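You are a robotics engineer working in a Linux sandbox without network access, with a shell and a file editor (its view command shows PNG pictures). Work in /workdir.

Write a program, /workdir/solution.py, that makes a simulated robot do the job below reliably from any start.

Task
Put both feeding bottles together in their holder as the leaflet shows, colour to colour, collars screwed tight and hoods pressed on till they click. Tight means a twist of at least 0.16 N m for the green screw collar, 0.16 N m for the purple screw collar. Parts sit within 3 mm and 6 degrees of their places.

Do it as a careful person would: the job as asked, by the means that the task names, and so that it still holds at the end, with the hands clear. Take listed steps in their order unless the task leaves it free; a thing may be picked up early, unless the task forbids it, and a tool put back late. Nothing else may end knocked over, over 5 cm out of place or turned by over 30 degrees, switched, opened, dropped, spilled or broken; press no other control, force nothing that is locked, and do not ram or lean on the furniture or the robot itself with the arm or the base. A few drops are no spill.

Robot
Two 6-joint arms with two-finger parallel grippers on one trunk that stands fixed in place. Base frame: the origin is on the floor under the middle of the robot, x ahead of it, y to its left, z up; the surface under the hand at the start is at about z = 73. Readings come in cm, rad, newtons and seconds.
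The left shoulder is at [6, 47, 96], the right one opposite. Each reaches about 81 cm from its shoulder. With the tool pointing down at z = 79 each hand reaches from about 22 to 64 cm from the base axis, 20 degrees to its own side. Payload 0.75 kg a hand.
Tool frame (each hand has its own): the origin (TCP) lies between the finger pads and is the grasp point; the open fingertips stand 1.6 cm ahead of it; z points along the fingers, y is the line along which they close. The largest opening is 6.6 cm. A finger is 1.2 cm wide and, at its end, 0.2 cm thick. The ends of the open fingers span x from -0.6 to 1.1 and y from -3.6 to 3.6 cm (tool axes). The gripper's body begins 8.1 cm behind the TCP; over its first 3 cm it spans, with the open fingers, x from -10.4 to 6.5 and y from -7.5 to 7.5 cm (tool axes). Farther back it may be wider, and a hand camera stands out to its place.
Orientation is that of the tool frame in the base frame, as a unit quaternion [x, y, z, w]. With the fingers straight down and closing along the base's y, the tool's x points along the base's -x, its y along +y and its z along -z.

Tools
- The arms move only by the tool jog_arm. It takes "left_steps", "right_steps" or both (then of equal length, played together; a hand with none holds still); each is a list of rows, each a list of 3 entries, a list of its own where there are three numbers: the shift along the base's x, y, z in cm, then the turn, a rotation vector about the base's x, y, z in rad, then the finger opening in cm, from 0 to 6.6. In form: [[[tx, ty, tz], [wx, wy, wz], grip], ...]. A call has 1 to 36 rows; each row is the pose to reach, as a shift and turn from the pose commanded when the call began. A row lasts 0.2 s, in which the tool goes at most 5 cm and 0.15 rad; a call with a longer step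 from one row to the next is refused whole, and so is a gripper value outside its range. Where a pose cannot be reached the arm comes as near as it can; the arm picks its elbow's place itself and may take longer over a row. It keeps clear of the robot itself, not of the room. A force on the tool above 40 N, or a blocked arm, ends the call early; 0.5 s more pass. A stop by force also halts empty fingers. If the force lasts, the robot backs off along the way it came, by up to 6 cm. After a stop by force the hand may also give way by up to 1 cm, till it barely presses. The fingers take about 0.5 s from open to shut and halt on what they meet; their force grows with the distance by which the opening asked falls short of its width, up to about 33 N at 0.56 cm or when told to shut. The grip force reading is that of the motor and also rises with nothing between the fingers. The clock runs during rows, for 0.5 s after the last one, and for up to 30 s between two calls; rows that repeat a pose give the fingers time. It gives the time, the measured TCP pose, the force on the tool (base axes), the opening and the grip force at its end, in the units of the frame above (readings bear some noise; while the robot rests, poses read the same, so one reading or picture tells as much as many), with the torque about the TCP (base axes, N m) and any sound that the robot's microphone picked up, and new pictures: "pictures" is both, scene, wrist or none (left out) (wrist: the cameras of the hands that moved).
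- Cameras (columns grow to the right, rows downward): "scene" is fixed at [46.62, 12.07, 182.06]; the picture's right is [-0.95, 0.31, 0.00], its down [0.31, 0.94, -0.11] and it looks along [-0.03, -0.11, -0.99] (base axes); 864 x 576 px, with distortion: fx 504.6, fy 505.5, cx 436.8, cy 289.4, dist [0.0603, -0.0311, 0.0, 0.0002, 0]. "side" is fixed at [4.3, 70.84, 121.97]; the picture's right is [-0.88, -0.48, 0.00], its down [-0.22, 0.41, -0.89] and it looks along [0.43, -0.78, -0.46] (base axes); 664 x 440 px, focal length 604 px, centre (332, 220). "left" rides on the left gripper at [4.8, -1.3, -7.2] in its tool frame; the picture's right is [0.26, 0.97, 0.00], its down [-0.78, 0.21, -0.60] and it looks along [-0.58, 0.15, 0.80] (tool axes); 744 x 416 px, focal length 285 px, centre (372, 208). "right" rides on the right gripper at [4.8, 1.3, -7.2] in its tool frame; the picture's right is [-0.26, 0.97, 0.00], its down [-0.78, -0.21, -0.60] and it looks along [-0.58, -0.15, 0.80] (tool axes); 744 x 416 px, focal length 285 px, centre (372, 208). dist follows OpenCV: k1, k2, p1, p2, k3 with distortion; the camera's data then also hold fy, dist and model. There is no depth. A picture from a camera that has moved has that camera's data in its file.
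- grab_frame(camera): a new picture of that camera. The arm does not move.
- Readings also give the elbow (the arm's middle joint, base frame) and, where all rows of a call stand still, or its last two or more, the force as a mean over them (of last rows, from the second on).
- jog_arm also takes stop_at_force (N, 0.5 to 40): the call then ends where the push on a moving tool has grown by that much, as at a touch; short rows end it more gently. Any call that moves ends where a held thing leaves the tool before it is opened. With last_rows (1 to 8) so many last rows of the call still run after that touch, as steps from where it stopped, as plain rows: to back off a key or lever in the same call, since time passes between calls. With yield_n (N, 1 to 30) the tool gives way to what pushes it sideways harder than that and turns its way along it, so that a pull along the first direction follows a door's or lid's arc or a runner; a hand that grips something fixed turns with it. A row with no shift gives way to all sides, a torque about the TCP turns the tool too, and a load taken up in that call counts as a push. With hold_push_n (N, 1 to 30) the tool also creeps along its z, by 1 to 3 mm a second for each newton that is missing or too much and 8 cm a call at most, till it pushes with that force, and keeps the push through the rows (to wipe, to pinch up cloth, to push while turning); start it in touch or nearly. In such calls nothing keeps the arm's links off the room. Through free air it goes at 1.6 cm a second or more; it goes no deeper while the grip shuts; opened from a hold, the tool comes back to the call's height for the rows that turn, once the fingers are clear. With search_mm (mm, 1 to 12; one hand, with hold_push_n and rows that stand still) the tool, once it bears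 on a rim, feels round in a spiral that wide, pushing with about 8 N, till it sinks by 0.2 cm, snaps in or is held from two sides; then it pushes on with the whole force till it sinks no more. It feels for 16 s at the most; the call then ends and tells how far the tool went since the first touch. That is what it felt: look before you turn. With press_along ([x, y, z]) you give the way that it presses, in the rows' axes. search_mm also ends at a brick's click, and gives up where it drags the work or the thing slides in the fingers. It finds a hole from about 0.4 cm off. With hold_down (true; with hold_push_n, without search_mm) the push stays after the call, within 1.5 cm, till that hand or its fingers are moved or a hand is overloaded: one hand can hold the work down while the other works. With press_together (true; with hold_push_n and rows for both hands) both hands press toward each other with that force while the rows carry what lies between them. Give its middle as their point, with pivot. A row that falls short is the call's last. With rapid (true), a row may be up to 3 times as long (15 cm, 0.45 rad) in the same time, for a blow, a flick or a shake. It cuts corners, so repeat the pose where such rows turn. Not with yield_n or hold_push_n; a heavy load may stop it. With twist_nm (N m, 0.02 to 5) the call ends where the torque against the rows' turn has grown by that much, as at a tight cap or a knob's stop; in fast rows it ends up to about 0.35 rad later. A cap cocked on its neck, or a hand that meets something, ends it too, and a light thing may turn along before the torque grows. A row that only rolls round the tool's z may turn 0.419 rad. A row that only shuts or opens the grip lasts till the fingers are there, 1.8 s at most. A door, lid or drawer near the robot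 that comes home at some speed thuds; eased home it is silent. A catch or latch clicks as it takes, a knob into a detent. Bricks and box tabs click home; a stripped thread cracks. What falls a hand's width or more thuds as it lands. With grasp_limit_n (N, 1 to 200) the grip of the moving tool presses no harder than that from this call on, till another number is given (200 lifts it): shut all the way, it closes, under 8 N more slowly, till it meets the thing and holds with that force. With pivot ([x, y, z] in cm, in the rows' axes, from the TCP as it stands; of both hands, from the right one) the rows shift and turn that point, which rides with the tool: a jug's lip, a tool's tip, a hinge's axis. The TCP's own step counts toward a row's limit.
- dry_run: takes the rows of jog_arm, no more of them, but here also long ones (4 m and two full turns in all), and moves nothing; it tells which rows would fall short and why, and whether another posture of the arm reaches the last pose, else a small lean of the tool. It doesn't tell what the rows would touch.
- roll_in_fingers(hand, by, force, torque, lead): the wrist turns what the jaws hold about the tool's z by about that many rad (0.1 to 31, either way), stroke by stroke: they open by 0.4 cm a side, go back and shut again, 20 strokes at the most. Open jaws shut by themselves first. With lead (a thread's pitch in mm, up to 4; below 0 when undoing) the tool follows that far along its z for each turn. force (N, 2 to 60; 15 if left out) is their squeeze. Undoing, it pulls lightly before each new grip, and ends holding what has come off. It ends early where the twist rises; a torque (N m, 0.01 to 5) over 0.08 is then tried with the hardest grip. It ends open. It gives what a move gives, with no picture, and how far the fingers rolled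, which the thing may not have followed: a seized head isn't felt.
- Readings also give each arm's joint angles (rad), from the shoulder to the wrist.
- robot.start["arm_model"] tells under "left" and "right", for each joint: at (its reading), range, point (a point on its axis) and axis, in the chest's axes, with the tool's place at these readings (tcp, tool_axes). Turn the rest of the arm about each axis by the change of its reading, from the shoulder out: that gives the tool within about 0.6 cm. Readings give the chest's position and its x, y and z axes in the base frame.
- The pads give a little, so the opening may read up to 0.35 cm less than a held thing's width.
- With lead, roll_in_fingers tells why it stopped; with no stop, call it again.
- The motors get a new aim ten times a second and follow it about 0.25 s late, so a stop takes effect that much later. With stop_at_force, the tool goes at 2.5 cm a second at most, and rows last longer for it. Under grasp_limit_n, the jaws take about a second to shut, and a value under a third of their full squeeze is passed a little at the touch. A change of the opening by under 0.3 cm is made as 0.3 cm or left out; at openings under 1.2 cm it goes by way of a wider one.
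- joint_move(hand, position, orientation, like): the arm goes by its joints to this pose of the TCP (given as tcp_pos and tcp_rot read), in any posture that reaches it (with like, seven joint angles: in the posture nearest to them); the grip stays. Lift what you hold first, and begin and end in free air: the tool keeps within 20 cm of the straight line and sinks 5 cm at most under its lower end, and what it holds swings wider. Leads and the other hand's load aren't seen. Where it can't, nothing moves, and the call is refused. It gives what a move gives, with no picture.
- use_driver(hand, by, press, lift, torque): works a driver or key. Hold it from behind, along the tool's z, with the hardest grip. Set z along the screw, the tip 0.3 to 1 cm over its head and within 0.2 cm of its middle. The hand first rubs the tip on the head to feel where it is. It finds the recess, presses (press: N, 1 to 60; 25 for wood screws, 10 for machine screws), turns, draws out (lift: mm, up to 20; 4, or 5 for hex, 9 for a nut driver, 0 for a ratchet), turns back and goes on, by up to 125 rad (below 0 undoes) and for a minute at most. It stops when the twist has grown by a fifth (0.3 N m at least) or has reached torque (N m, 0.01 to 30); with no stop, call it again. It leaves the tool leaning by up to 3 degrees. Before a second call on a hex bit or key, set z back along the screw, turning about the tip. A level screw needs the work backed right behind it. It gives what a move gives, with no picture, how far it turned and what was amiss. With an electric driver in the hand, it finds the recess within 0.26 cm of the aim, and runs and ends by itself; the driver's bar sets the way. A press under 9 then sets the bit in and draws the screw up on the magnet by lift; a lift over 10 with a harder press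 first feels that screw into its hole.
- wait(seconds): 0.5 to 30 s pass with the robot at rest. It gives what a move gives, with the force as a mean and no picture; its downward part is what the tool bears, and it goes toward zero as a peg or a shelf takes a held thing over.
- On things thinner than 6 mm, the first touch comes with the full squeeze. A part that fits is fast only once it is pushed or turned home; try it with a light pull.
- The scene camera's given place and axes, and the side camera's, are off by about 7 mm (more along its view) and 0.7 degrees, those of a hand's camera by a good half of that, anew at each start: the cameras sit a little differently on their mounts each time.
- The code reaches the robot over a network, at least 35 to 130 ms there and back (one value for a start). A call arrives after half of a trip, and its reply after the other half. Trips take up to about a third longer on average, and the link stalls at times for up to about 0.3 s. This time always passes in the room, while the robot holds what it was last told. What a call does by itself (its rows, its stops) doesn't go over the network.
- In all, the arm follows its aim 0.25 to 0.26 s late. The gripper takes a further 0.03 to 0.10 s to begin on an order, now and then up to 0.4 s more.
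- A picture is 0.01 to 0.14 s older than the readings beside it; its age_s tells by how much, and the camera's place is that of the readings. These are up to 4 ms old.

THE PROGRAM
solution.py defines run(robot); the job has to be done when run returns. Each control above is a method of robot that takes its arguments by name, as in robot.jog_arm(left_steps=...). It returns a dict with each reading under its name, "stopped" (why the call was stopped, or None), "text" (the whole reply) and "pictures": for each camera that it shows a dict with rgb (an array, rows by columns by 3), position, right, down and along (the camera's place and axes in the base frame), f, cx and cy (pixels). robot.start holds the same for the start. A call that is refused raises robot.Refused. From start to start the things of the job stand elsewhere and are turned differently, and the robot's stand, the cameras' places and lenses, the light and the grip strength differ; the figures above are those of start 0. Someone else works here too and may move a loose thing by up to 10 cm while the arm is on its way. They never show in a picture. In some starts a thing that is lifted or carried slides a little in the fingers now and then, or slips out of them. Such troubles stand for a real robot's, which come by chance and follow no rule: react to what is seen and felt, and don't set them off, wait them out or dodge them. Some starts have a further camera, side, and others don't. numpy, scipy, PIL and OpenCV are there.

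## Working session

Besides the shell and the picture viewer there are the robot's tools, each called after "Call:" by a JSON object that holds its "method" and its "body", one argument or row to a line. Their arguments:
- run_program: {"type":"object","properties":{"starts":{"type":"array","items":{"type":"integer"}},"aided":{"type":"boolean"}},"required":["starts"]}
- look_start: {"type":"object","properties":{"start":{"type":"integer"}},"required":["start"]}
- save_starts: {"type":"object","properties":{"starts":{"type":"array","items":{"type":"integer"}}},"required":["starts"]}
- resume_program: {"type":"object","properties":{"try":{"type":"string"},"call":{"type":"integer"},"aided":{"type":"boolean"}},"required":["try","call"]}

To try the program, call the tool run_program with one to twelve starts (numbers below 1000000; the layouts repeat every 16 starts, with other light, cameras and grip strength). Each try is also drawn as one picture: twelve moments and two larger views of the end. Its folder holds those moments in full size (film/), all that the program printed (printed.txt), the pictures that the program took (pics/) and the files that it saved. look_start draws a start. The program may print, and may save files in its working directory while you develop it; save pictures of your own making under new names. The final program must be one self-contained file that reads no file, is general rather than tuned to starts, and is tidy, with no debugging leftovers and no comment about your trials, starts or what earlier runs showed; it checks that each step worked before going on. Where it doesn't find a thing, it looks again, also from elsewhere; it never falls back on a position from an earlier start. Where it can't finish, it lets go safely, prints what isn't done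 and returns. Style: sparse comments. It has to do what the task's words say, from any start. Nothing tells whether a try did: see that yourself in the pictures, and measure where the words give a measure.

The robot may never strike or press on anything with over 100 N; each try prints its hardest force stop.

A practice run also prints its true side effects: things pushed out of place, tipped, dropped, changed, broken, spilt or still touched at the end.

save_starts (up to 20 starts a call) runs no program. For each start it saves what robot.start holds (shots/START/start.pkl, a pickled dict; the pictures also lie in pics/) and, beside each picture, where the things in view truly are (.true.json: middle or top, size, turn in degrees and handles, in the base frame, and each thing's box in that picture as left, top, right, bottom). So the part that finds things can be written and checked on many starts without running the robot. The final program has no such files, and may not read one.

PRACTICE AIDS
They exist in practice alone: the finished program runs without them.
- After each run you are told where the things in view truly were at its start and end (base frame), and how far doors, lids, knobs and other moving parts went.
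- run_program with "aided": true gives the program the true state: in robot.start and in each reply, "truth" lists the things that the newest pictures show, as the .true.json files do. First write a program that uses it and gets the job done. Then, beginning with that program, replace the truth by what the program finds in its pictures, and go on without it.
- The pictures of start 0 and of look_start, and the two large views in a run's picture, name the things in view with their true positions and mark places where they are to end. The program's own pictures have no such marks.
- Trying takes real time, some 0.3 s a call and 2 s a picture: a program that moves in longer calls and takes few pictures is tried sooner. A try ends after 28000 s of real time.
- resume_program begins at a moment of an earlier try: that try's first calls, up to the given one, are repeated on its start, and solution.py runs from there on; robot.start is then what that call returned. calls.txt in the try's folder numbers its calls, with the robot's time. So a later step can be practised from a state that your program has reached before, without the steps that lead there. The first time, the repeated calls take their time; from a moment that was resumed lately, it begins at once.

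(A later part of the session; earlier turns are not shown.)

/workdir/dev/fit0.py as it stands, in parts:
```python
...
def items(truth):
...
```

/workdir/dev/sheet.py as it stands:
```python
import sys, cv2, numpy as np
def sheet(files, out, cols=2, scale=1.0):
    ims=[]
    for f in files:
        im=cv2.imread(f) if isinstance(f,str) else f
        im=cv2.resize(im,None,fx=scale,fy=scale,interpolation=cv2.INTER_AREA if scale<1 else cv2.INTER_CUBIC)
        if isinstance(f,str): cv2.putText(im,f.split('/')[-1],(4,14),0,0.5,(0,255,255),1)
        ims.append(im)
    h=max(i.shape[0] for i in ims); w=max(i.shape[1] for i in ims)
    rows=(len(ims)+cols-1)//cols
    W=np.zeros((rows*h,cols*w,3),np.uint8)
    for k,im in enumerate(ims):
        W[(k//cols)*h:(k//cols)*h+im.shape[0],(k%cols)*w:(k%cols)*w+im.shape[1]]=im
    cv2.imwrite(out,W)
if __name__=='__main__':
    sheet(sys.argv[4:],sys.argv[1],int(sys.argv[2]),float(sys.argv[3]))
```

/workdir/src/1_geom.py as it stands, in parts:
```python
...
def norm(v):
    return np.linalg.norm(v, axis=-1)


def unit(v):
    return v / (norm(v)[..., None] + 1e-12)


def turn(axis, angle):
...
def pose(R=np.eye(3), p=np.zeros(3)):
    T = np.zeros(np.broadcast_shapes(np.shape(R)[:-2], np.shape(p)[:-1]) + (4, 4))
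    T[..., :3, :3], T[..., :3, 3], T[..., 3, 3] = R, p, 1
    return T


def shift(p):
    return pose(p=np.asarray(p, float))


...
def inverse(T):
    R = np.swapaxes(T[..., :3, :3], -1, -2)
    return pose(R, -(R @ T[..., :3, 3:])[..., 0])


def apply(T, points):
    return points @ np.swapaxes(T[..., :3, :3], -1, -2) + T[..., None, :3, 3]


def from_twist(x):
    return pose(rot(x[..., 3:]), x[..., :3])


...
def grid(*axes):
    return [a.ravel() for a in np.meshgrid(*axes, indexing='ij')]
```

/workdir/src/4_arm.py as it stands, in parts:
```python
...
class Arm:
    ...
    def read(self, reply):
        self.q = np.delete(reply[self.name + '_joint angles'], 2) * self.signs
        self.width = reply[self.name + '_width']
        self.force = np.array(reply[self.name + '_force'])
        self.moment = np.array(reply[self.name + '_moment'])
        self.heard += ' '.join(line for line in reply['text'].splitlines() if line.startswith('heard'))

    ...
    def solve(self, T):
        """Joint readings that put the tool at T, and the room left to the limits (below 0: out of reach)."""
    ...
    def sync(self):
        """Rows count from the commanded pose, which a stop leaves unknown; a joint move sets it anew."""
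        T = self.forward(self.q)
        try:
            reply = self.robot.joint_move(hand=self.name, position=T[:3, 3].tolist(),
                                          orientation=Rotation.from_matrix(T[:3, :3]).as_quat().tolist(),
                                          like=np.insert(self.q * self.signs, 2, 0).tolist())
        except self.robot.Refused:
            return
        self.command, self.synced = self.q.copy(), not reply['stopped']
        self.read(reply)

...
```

View /tmp/a.png

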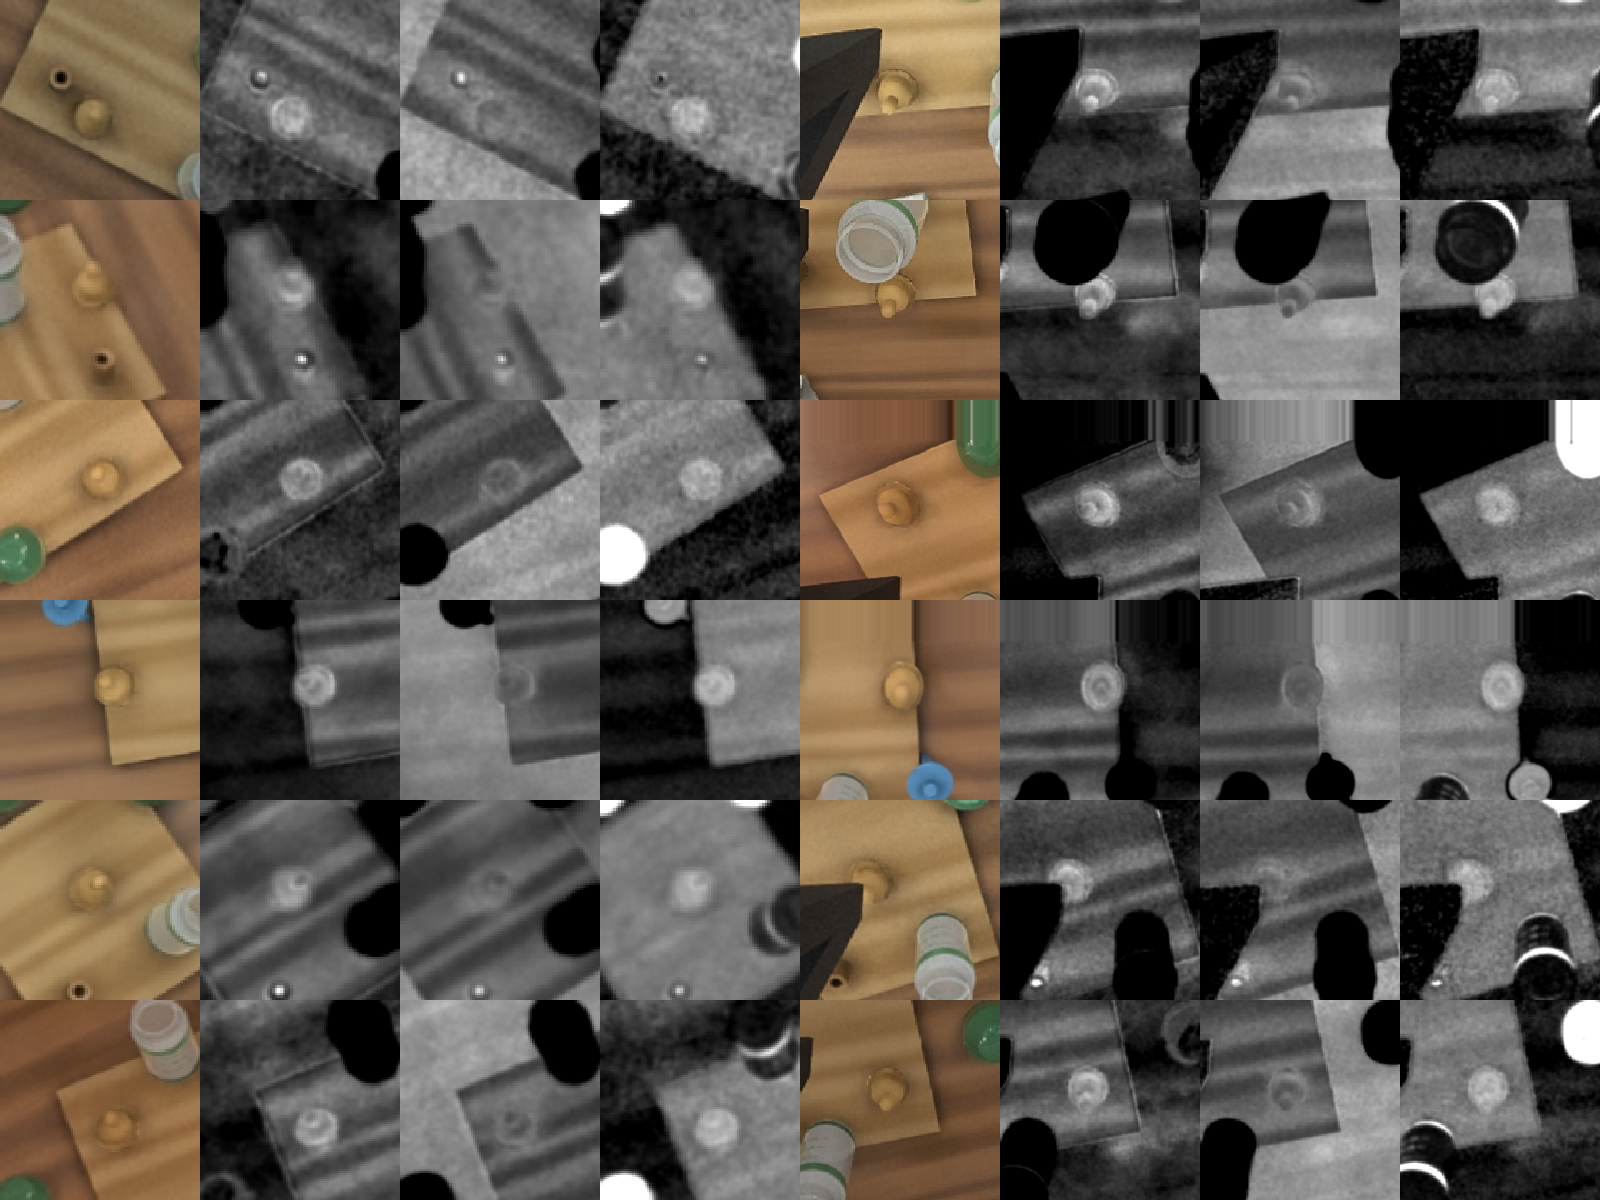

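```bash
cd /workdir; cat > src/2_shapes.py <<'E'

# ---------------------------------------------------------------- shapes

OUTER, INNER, BAND = range(3)
AROUND = (np.arange(64) + 0.5) * 2 * np.pi / 64


class Lathe:
    """A turned shape. Its (radius, height) profile runs from the underside up the outside."""

    def __init__(self, profile, creases=(), bands=()):
        self.profile = np.array(profile, float)
        self.edges = np.diff(self.profile, axis=0)
        self.normals = unit(self.edges[:, ::-1] * [1, -1])
        self.convex = (self.normals[:-1] * self.edges[1:]).sum(1) < 0
        self.creased = np.isin(np.arange(1, len(self.edges)), creases)
        self.bands = np.reshape(bands, (-1, 3))
        self.radius, self.low, self.high = self.profile[:, 0].max(), self.profile[:, 1].min(), self.profile[:, 1].max()
        counts = np.ceil(norm(self.edges) / 0.2).astype(int)
        self.owner = np.repeat(np.arange(len(counts)), counts)
        share = np.concatenate([(np.arange(n) + 0.5) / n for n in counts])
        self.samples = self.profile[self.owner] + share[:, None] * self.edges[self.owner]
        self.spacing = (norm(self.edges) / counts)[self.owner]

    def blocks(self, points, rays, near=0.0):
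        (r, z), (dr, dz) = self.profile[:-1].T, self.edges.T
        dz = np.where(abs(dz) < 1e-3, 1e-3, dz)
        a0, a1 = r + dr / dz * (points[:, 2:] - z), dr / dz * rays[:, 2:]
        a = (rays[:, :2] ** 2).sum(1)[:, None] - a1 ** 2 + 1e-12
        b = (points[:, :2] * rays[:, :2]).sum(1)[:, None] - a0 * a1
        gap = b * b - a * ((points[:, :2] ** 2).sum(1)[:, None] - a0 ** 2)
        t = (np.multiply.outer([1, -1], np.sqrt(np.maximum(gap, 0))) - b) / a
        along = (points[:, 2:] + t * rays[:, 2:] - z) / dz
        return ((gap > 0) & (t > near) & (along >= 0) & (along <= 1)).any((0, 2))

    def outline(self, eye):
        """Edge points seen from the eye, the stretch of edge at each, outward normals and roles."""
        def table(*columns):
            return np.stack(np.broadcast_arrays(*columns), 1)

        away, arc = norm(eye[:2]) + 1e-9, AROUND[1] - AROUND[0]
        level = (self.normals * (self.profile[:-1] - [0, eye[2]])).sum(1)
        facing = self.normals[:, :1] * away * np.cos(AROUND) > level[:, None]
        crease = facing[:-1] & facing[1:] & self.creased[:, None]
        i, k = np.nonzero((facing[:-1] != facing[1:]) & self.convex[:, None] | crease)
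        rows = [table(*self.profile[i + 1].T, AROUND[k], *unit(self.normals[i] + self.normals[i + 1]).T,
                      0, 0, self.profile[i + 1, 0] * arc, crease[i, k] * INNER)]
        grazing = (level / np.maximum(self.normals[:, 0] * away, 1e-9))[self.owner]
        m = abs(grazing) < 1
        for side in (1, -1):
            rows.append(table(*self.samples[m].T, side * np.arccos(grazing[m]), *self.normals[self.owner[m]].T,
                              *(unit(self.edges[self.owner[m]]).T * self.spacing[m]), 0, OUTER))
        for r, z, up in self.bands:
            rows.append(table(r + 0.03, z, AROUND[away * np.cos(AROUND) > 1.5 * r], 0.02, up, 0, 0, r * arc, BAND))
        r, z, angle, nr, nz, tr, tz, ta, roles = np.concatenate(rows).T
        R = turn(2, angle + np.arctan2(eye[1], eye[0]))
        points, normals, tangents = ((R @ table(*v)[..., None])[..., 0] for v in ((r, 0, z), (nr, 0, nz), (tr, ta, tz)))
        rays = unit(eye - points)
        roles[(roles == OUTER) & self.blocks(points + 0.07 * normals, -rays)] = INNER
        seen = ~self.blocks(points + 0.02 * normals, rays)
        return points[seen], tangents[seen], normals[seen], roles[seen]

    def distance(self, points):
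        r, z = norm(points[..., :2]), points[..., 2]
        beyond = np.stack([r - self.radius, np.maximum(self.low - z, z - self.high)], -1)
        return norm(np.maximum(beyond, 0)) + np.minimum(beyond.max(-1), 0)

    def skin(self):
        z, angle = grid(np.linspace(self.low, self.high, 4), AROUND[::8])
        return np.c_[self.radius * np.cos(angle), self.radius * np.sin(angle), z]


class Slab:
    """A flat block. Edges that face the eye show at the height front, the others at its top."""

    def __init__(self, length, width, high, front, low=0.0):
        self.half, self.low, self.high, self.front = np.array([length, width, 0]) / 2, low, high, front
        self.radius = norm(self.half)
        self.normals = np.repeat([X, Y, -X, -Y], 40, axis=0)
        self.tangents = np.cross(Z, self.normals) * (2 * self.half - 1) / 40
        self.points = self.normals * self.half + self.tangents * np.tile(np.arange(40) - 19.5, 4)[:, None]

    def blocks(self, points, rays, near=0.0):
        t = (self.high - points[:, 2]) / (rays[:, 2] + 1e-9)
        return (t > near + 0.5) & (abs(points + t[:, None] * rays) < self.half)[:, :2].all(1)

    def outline(self, eye):
        heights = np.where((self.normals * (eye - self.points)).sum(1) > 0, self.front, self.high)
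        return self.points + heights[:, None] * Z, self.tangents, self.normals, np.full(160, OUTER)

    def distance(self, points):
        beyond = abs(points - Z * (self.low + self.high) / 2) - self.half - Z * (self.high - self.low) / 2
        return norm(np.maximum(beyond, 0)) + np.minimum(beyond.max(-1), 0)

    def skin(self):
        return np.r_[self.points[::4] + self.low * Z, self.points[2::4] + self.high * Z]


SHAPES = {
    'bottle': Lathe([(0, 0), (2.45, 0.05), (2.5, 8.37), (2.04, 9.16), (1.97, 10.8), (1.72, 10.8), (1.7, 9.2), (0, 9.2)],
                    creases=(4,), bands=[(2.5, 0.36, -1), (2.5, 1.13, 1), (2.5, 7.15, -1), (2.5, 8.15, 1)]),
    'vent': Lathe([(0, 0), (0.41, 0), (0.41, 6.6), (1.47, 6.6), (1.62, 7.2), (1.95, 7.2), (1.95, 7.45), (0.58, 7.45),
                   (0.58, 8.8), (0, 8.8)], creases=(8,)),
    'teat': Lathe([(0, 0), (1.95, 0), (1.95, 0.22), (1.48, 0.22), (1.43, 1.44), (1.19, 1.94), (0.81, 2.25), (0.55, 2.44),
                   (0.62, 3.33), (0.53, 3.76), (0.29, 3.94), (0, 4)]),
    'collar': Lathe([(1.55, 2.0), (2.1, 2.0), (2.1, 0), (2.5, 0), (2.5, 1.9), (2.05, 1.9), (2.05, 2.55), (1.85, 2.65),
                     (1.55, 2.65), (1.55, 2.0)], creases=(2, 8)),
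    'hood': Lathe([(0, 4), (1.4, 3.7), (2.15, 1.9), (2.15, 0), (2.42, 0), (2.42, 1.99), (1.56, 3.93), (0.92, 4.25),
                   (0, 4.3)], creases=(3,)),
    'ring': Lathe([(0, 1), (3.1, 1), (3.1, 3.5), (2.85, 3.5), (2.58, 3.22), (2.58, 1), (0, 1)], creases=(5,)),
    'peg': Lathe([(0, 0.8), (1, 0.8), (1, 3.8), (0.5, 3.8), (0.5, 1), (0, 1)]),
    'plate': Slab(18.95, 8.47, 0.9, 0.45),
    'board': Slab(20, 21, 0.71, 0.25),
    'card': Slab(29.7, 42, 0, 0, low=-0.3),
    'prop': Slab(19.3, 42, 6, 0),
}
RINGS = {'green': -4.8 * X, 'purple': 4.8 * X}
CARD = pose(turn(1, -1.08), [7.0, 0, 13.3])
RESTS = {'bottle': (0, 90, 180), 'vent': (0, 78), 'teat': (0, 111), 'collar': (0, 90, 180), 'hood': (0, 90, 114, 180)}

Piece = namedtuple('Piece', 'shape colour offset')


class Thing:
    """A rigid thing made of pieces. T is its pose; None while its place is unknown."""

    def __init__(self, kind, colour, pieces=None):
        self.kind, self.colour = kind, colour
        self.pieces = pieces or [Piece(SHAPES[kind], colour, pose())]
        self.middle = Z * SHAPES[kind].high * (0.8 if kind == 'vent' else 0.5) if kind in RESTS else np.zeros(3)
        self.T, self.slot, self.base = None, None, None

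    def __str__(self):
        return f'{self.colour} {self.kind}'

    def centre(self, T=None):
        return apply(self.T if T is None else T, self.middle)[..., 0, :]

    def moved(self, T, twist):
        centre = self.centre(T)
        return shift(centre) @ from_twist(twist) @ shift(-centre) @ T

    def underside(self, T):
        r, z = self.pieces[0].shape.profile.T
        return T[2, 3] + (z * T[2, 2] - r * norm(T[:2, 2])).min()

    def resting(self, point, tilt, yaw, ground):
        T = pose(turn(2, yaw) @ turn(1, tilt))
        return shift([*(point - self.centre(T))[:2], ground - (self.underside(T) if self.kind in RESTS else 0)]) @ T

    def distance(self, points):
        return np.min([piece.shape.distance(apply(inverse(self.T @ piece.offset), points)) for piece in self.pieces], 0)

    def skin(self):
        return np.concatenate([apply(piece.offset, piece.shape.skin()) for piece in self.pieces])

E
cat > src/3_vision.py <<'E'

# ---------------------------------------------------------------- pictures

HUES = {'green': (-0.42, -0.27), 'blue': (-0.5, 0.27), 'purple': (0.2, 0.4)}
WOOD = np.float32([0.26, -0.3])

Outline = namedtuple('Outline', 'points pixels normals roles colours share')
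Fit = namedtuple('Fit', 'T twist weight pull score share count')


def ramp(values, low, high):
    return np.clip((values - low) / (high - low), 0, 1).astype(np.float32)


class View:
    """A picture with a map for each colour. Colours are judged against the table's wood."""

    def __init__(self, picture, balances, learn):
        rgb = picture['rgb']
        self.focal = np.array([picture['f'], picture.get('fy', picture['f'])])
        self.centre = np.array([picture['cx'], picture['cy']]) - 0.5
        self.size = np.array(rgb.shape[1::-1])
        if picture.get('dist') is not None:
            K = np.r_[np.c_[np.diag(self.focal), self.centre], [Z]]
            maps = cv2.initUndistortRectifyMap(K, np.array(picture['dist'], float), None, K, rgb.shape[1::-1], cv2.CV_32FC1)
            rgb = cv2.remap(rgb, *maps, cv2.INTER_CUBIC, borderMode=cv2.BORDER_REPLICATE)
        self.T = pose(Rotation.from_matrix(np.array([picture[k] for k in ('right', 'down', 'along')]).T).as_matrix(),
                      picture['position'])
        self.image = cv2.GaussianBlur(rgb.astype(np.float32), (0, 0), 0.6)
        logs = np.log(cv2.GaussianBlur(self.image, (0, 0), 0.7) + 6)
        chroma, light = logs[..., ::2] - logs[..., 1:2], self.image.max(2)
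        if learn or not balances:
            brown = (chroma[..., 0] > 0.12) & (chroma[..., 1] < -0.1) & (light > 50)
            brown &= chroma.sum(2) > np.percentile(chroma.sum(2)[brown], 80) - 0.07
            balances.append([*np.median(chroma[brown], 0), np.median(light[brown])])
        *wood, level = np.median(balances, 0)
        self.image /= level
        chroma, self.light = chroma + WOOD - np.float32(wood), light / level
        strength, yellow = norm(chroma), -chroma.sum(2)
        warm = ramp(chroma[..., 0], 0.05, 0.13) * ramp(self.light, 0.35, 0.5)
        self.maps = {'white': ramp(strength, 0.28, 0.14) * ramp(self.light, 0.55, 0.75),
                     'wood': ramp(chroma @ WOOD, 0.05, 0.1) * warm,
                     'bamboo': ramp(yellow, 0.07, 0.13) * warm,
                     'amber': ramp(yellow, 0.11, 0.24) * warm}
        for name, hue in HUES.items():
            hue = np.float32(hue)
            match = (chroma @ hue - 0.8 * abs(chroma @ (hue[::-1] * [1, -1]))) / (hue @ hue)
            self.maps[name] = ramp(match, 0.1, 0.4) * ramp(self.light, 0.15, 0.3)
        dark = cv2.morphologyEx(np.uint8((self.light < 0.55) & (strength < 0.2) | (self.light < 0.12)), cv2.MORPH_OPEN,
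                                np.ones((3, 3)))
        labels = cv2.connectedComponents(dark)[1]
        border = np.unique(np.r_[labels[2], labels[-3], labels[:, 2], labels[:, -3]])
        self.robot = cv2.dilate(np.float32(np.isin(labels, border[border > 0])), np.ones((5, 5)))

    def project(self, points):
        local = (points - self.T[:3, 3]) @ self.T[:3, :3]
        return local[..., :2] / np.maximum(local[..., 2:], 0.1) * self.focal + self.centre

    def inside(self, pixels):
        return ((pixels > 3) & (pixels < self.size - 4)).all(-1)

    def ground(self, pixel, height):
        ray = self.T[:3, :3] @ np.r_[(pixel - self.centre) / self.focal, 1]
        return self.T[:3, 3] + ray * (height - self.T[2, 3]) / min(ray[2], -1e-3)

    def scale(self, point):
        return self.focal[0] / max((point - self.T[:3, 3]) @ self.T[:3, 2], 1)

    def gradient(self, points, normals, centre):
        """How far points move along normals in the picture for a twist about the centre."""
        local = (points - self.T[:3, 3]) @ self.T[:3, :3]
        flat = normals * self.focal / local[:, 2:]
        g = np.c_[flat, -(flat * local[:, :2]).sum(1) / local[:, 2]] @ self.T[:3, :3].T
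        return np.c_[g, np.cross(points - centre, g)]

    @staticmethod
    def sample(image, pixels):
        return cv2.remap(image, np.float32(pixels), None, cv2.INTER_LINEAR, borderMode=cv2.BORDER_REPLICATE)

    def outline(self, thing, T, others, fingers=True):
        eye, parts, total = self.T[:3, 3], [], 1e-6
        solids = [(piece.shape, at @ piece.offset) for owner, at in [(thing, T)] + [(o, o.T) for o in others]
                  for piece in owner.pieces]
        for index, piece in enumerate(thing.pieces):
            if piece.colour is None:
                continue
            M = solids[index][1]
            points, tangents, normals, roles = piece.shape.outline(apply(inverse(M), eye)[0])
            pixels, ahead, outside = self.project(apply(M, np.array([points, points + tangents, points + 0.01 * normals])))
            spacing = 6 if isinstance(piece.shape, Slab) else 2.5
            keep = np.diff(np.floor(np.cumsum(np.minimum(norm(ahead - pixels) / spacing, 1))), prepend=0) > 0
            total += keep.sum()
            keep &= self.inside(pixels)
            if fingers and keep.any():
                keep &= self.sample(self.robot, pixels[None])[0] < 0.5
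            points, normals = apply(M, points), unit((ahead - pixels)[:, ::-1] * [1, -1])
            normals *= np.sign((normals * (outside - pixels)).sum(1))[:, None]
            rays = unit(eye - points)
            for other, (shape, at) in enumerate(solids):
                middle = apply(at, Z * shape.high / 2)[0]
                near = keep & (norm(np.cross(middle - points, rays)) < shape.radius + shape.high / 2)
                if other != index and near.any():
                    keep[near] = ~shape.blocks(apply(inverse(at), points[near]), rays[near] @ at[:3, :3], 0.1)
            colours = np.where((roles != BAND) & (piece.shape is SHAPES['bottle']), 'white', piece.colour)
            parts.append([a[keep] for a in (points, pixels, normals, roles, colours)])
        columns = [np.concatenate(column) for column in zip(*parts)]
        return Outline(*columns, len(columns[0]) / total)

    def coloured(self, outline, pixels):
        values = np.zeros(pixels.shape[:2], np.float32)
        for colour in set(outline.colours):
            rows = outline.colours == colour
            values[rows] = self.sample(self.maps[colour], pixels[rows])
        return values

    def edges(self, outline, reach):
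        """For each outline point, the offset to the best edge within reach and that edge's clearness."""
        offsets = np.arange(-reach - 1, reach + 2)
        lines = outline.pixels[:, None] + np.arange(-reach - 3, reach + 4)[:, None] * outline.normals[:, None]
        across = outline.normals[:, None, ::-1] * [1, -1]
        shades = sum(self.sample(self.image, lines + k * across) for k in (-1, 0, 1)) / 3
        colour = self.coloured(outline, lines)
        within, beyond = colour[:, :-4], colour[:, 4:]
        gate = np.where(outline.roles[:, None] == INNER, 0.6 * np.maximum(within, beyond), np.maximum(within - beyond, 0))
        response = norm(shades[:, 3:-1] - shades[:, 1:-3])
        amber = outline.colours == 'amber'
        response[amber] += 0.3 * np.maximum(colour[amber, 1:-3] - colour[amber, 3:-1], 0)
        gate[amber] = np.maximum(gate[amber], 0.4 * within[amber]) * 2
        response *= gate * (1 - self.sample(self.robot, lines[:, 2:-2]))
        best = (np.sqrt(response) * np.exp(-0.5 * (offsets / reach) ** 2))[:, 1:-1].argmax(1) + 1
        a, b, c = (response[np.arange(len(best)), best + k] for k in (-1, 0, 1))
        offset = offsets[best] + np.clip(0.5 * (a - c) / np.minimum(a - 2 * b + c, -1e-6), -0.5, 0.5)
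        return offset, ramp(b, 0.02, 0.13) * (b >= np.maximum(a, c))

    def slide(self, outline, spread, margin):
        """The shift of the whole outline that best parts its colour from the surroundings."""
        reach = np.minimum(3 * np.sqrt(np.diag(spread)) + 1, 120)
        shifts = np.stack(grid(*(np.linspace(-r, r, 2 * int(min(r / 1.5, 20)) + 1) if r > 1.5 else [0] for r in reach)), 1)
        rows = np.flatnonzero(outline.roles != INNER)
        if not len(rows):
            return np.zeros(2)
        few = Outline(*(column[rows[::len(rows) // 60 + 1]] for column in outline[:5]), 1)
        within, beyond = (self.coloured(few, (few.pixels + side * margin * few.normals)[:, None] + shifts)
                          for side in (-1, 1))
        far = (shifts @ np.linalg.inv(spread + np.eye(2)) * shifts).sum(1)
        return shifts[((within - beyond).mean(0) - 0.008 * far).argmax()]

    def fit(self, thing, start, doubt, others, rounds=7):
        """Fit a thing's outline, from a pose with the covariance doubt. None where too little of it shows."""
        centre, T, twist = thing.centre(start), start, np.zeros(6)
        scale, outline = self.scale(centre), self.outline(thing, start, others, fingers=False)
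        if len(outline.points) < 12:
            return None
        J = self.gradient(np.tile(outline.points.mean(0), (2, 1)), np.eye(2), centre)
        spread = J @ doubt @ J.T
        if spread.trace() > 8:
            offset = self.slide(outline, spread, max(1.5, 0.22 * scale))
            twist = doubt @ J.T @ np.linalg.solve(spread + np.eye(2), offset)
        for reach in np.round(np.geomspace(np.clip(0.5 * scale, 3, 12), 2, rounds)).astype(int):
            T = thing.moved(start, twist)
            outline = self.outline(thing, T, others)
            if len(outline.points) < 12:
                return None
            offset, clear = self.edges(outline, reach)
            weights = 0.5 * clear / (1 + (offset / (0.4 * reach)) ** 2) * np.where(outline.roles == INNER, 0.5, 1)
            J = self.gradient(outline.points, outline.normals, thing.centre(T))
            weight = (J.T * weights) @ J
            pull = (J.T * weights) @ offset + weight @ twist
            twist = np.linalg.solve(np.eye(6) + doubt @ weight, doubt @ pull)
        score = np.mean(clear * np.exp(-0.5 * (offset / (0.7 + 0.025 * scale)) ** 2))
        return Fit(thing.moved(start, twist), twist, weight, pull, score, outline.share, len(offset))

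E
cat > dev/util.py <<'E'
import sys,pickle,glob,types,time
import numpy as np, cv2
np.set_printoptions(precision=2,suppress=True,linewidth=200)
sys.path.insert(0,'/workdir/dev')
from sheet import sheet
for f in sorted(glob.glob('/workdir/src/[0-9]*.py')): exec(compile(open(f).read(),f,'exec'))
def draw(v,things,z=2,box=None):
    im=np.clip(v.image[...,::-1]*150,0,255).astype(np.uint8); im=cv2.resize(im,None,fx=z,fy=z,interpolation=cv2.INTER_CUBIC)
    things=[t for t in things if t.T is not None]
    for t in things:
        o=v.outline(t,t.T,[x for x in things if x is not t])
        for a,k in zip(o.pixels,o.roles): cv2.circle(im,tuple(np.round(((a+.5)*z-.5)*8).astype(int)),7,[(0,0,255),(0,255,255),(255,0,255)][int(k)],-1,cv2.LINE_AA,3)
    if box is not None:
        u=(v.project(box[0])*z); h=int(box[1]*v.scale(box[0])*z); im=cv2.getRectSubPix(im,(2*h,2*h),tuple(u)); im=cv2.resize(im,(box[2],box[2]),interpolation=cv2.INTER_AREA)
    return im
def alltruth(L):
    seen={}
    for cam,st,r in L:
        for t in r.get('truth',[]): seen[(t['name'],tuple(t['centre']))]=t
    return list(seen.values())
E
cat > /tmp/t.py <<'E'
exec(open('/workdir/dev/util.py').read())
ims=[]
for s in range(16,24):
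    L=pickle.load(open(f'runs/017_start{s}/log.pkl','rb')); tr=alltruth(L)
    v=View(L[0][2]['pictures']['scene'],[],True)
    lf=[t for t in tr if 'leaf' in t['name']]
    if lf:
        a=np.radians(lf[0]['yaw']+90); T=pose(turn(2,a),[*lf[0]['centre'][:2],73])@shift([-9.65,0,0])
        th=Thing('leaflet','white',[Piece(SHAPES['card'],'white',CARD)]); th.T=T
        f=v.fit(th,T,np.diag([1,1,.5,.01,.05,.02])**2,[]); print(s,lf[0]['centre'],lf[0]['yaw'],f.twist[:3],np.degrees(f.twist[3:]),round(f.score,2)); th.T=f.T; ims.append(draw(v,[th],1,(f.T[:3,3]+[6,0,13],30,400)))
    for t in tr:
        if 'board' in t['name']:
            T=pose(turn(2,np.radians(t['yaw'])),[*t['centre'][:2],73]); th=Thing('board','bamboo'); f=v.fit(th,T,np.diag([1,1,.01,.001,.001,.01])**2,[])
            x,y=grid(np.arange(-9,9,.1),np.arange(-9.5,9.5,.1)); P=np.c_[x,y,0*x+3.5]
            d=v.sample(cv2.GaussianBlur(v.light,(0,0),1)+sum(v.maps[k] for k in HUES),v.project(apply(f.T,P)).reshape(180,-1,2)).ravel()
            print('   ',t['name'],t['yaw'],round(f.score,2),P[d.argmin()],d.min())
sheet(ims,'/tmp/a.png',4)
E
python3 /tmp/t.py
```

```text
16 [83.1, 0.3, 86.3] -80.0 [ 1.33  0.01 -0.29] [0.26 2.14 0.03] 0.97
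    purple bottle board -113.0 0.44 [-6.   6.   3.5] 0.28226683
    green bottle board -90.0 0.45 [ 0.3 -9.5  3.5] 0.13734114
17 [80.1, -4.0, 86.3] -84.0 [0.47 1.69 0.24] [ 0.36 -0.59  0.12] 0.45
    purple bottle board -85.0 0.75 [-6.   6.1  3.5] 0.4215182
    green bottle board -88.0 0.63 [6.  6.  3.5] 0.5915244
18 [77.7, 4.4, 86.3] -80.0 [-1.2  -1.65 -0.35] [-0.12  0.3   0.59] 0.59
    purple bottle board -90.0 0.9 [ 3.  -2.6  3.5] 0.25206235
    green bottle board -96.0 0.57 [5.8 6.  3.5] 0.45462382
19 [79.0, -5.7, 86.3] -103.0 [-0.69  1.32 -0.02] [ 0.44 -0.05 -0.34] 0.64
    purple bottle board -87.0 0.49 [ 8.7 -8.9  3.5] 0.7544992
    green bottle board -89.0 0.65 [6.2 6.1 3.5] 0.41660464
20 [83.5, 3.8, 86.3] -105.0 [ 1.56 -0.42  0.56] [ 0.09  1.29 -0.21] 0.47
    purple bottle board -97.0 0.78 [-2.6 -9.5  3.5] 0.2927874
    green bottle board -82.0 0.61 [5.  5.4 3.5] 0.6080528
21 [84.6, 0.2, 86.3] -98.0 [ 1.64 -1.29  0.96] [-0.09 -1.92  0.25] 0.87
    purple bottle board -90.0 0.53 [ 8.9 -3.6  3.5] 0.20758548
    green bottle board -90.0 0.57 [ 3.1 -8.6  3.5] 0.19382623
22 [80.7, 0.1, 86.3] -93.0 [-1.65  0.32 -0.25] [ 0.12  3.39 -0.42] 0.99
    purple bottle board -89.0 0.36 [ 6.5 -6.5  3.5] 0.15148881
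    green bottle board -90.0 0.6 [6.  5.9 3.5] 0.5135548
23 [77.7, -9.2, 86.3] -75.0 [-2.45  0.09  0.07] [-0.37  3.72  0.6 ] 0.88
    purple bottle board -90.0 0.58 [-6.   6.   3.5] 0.35316187
    green bottle board -94.0 0.71 [5.9 5.9 3.5] 0.38732785
```

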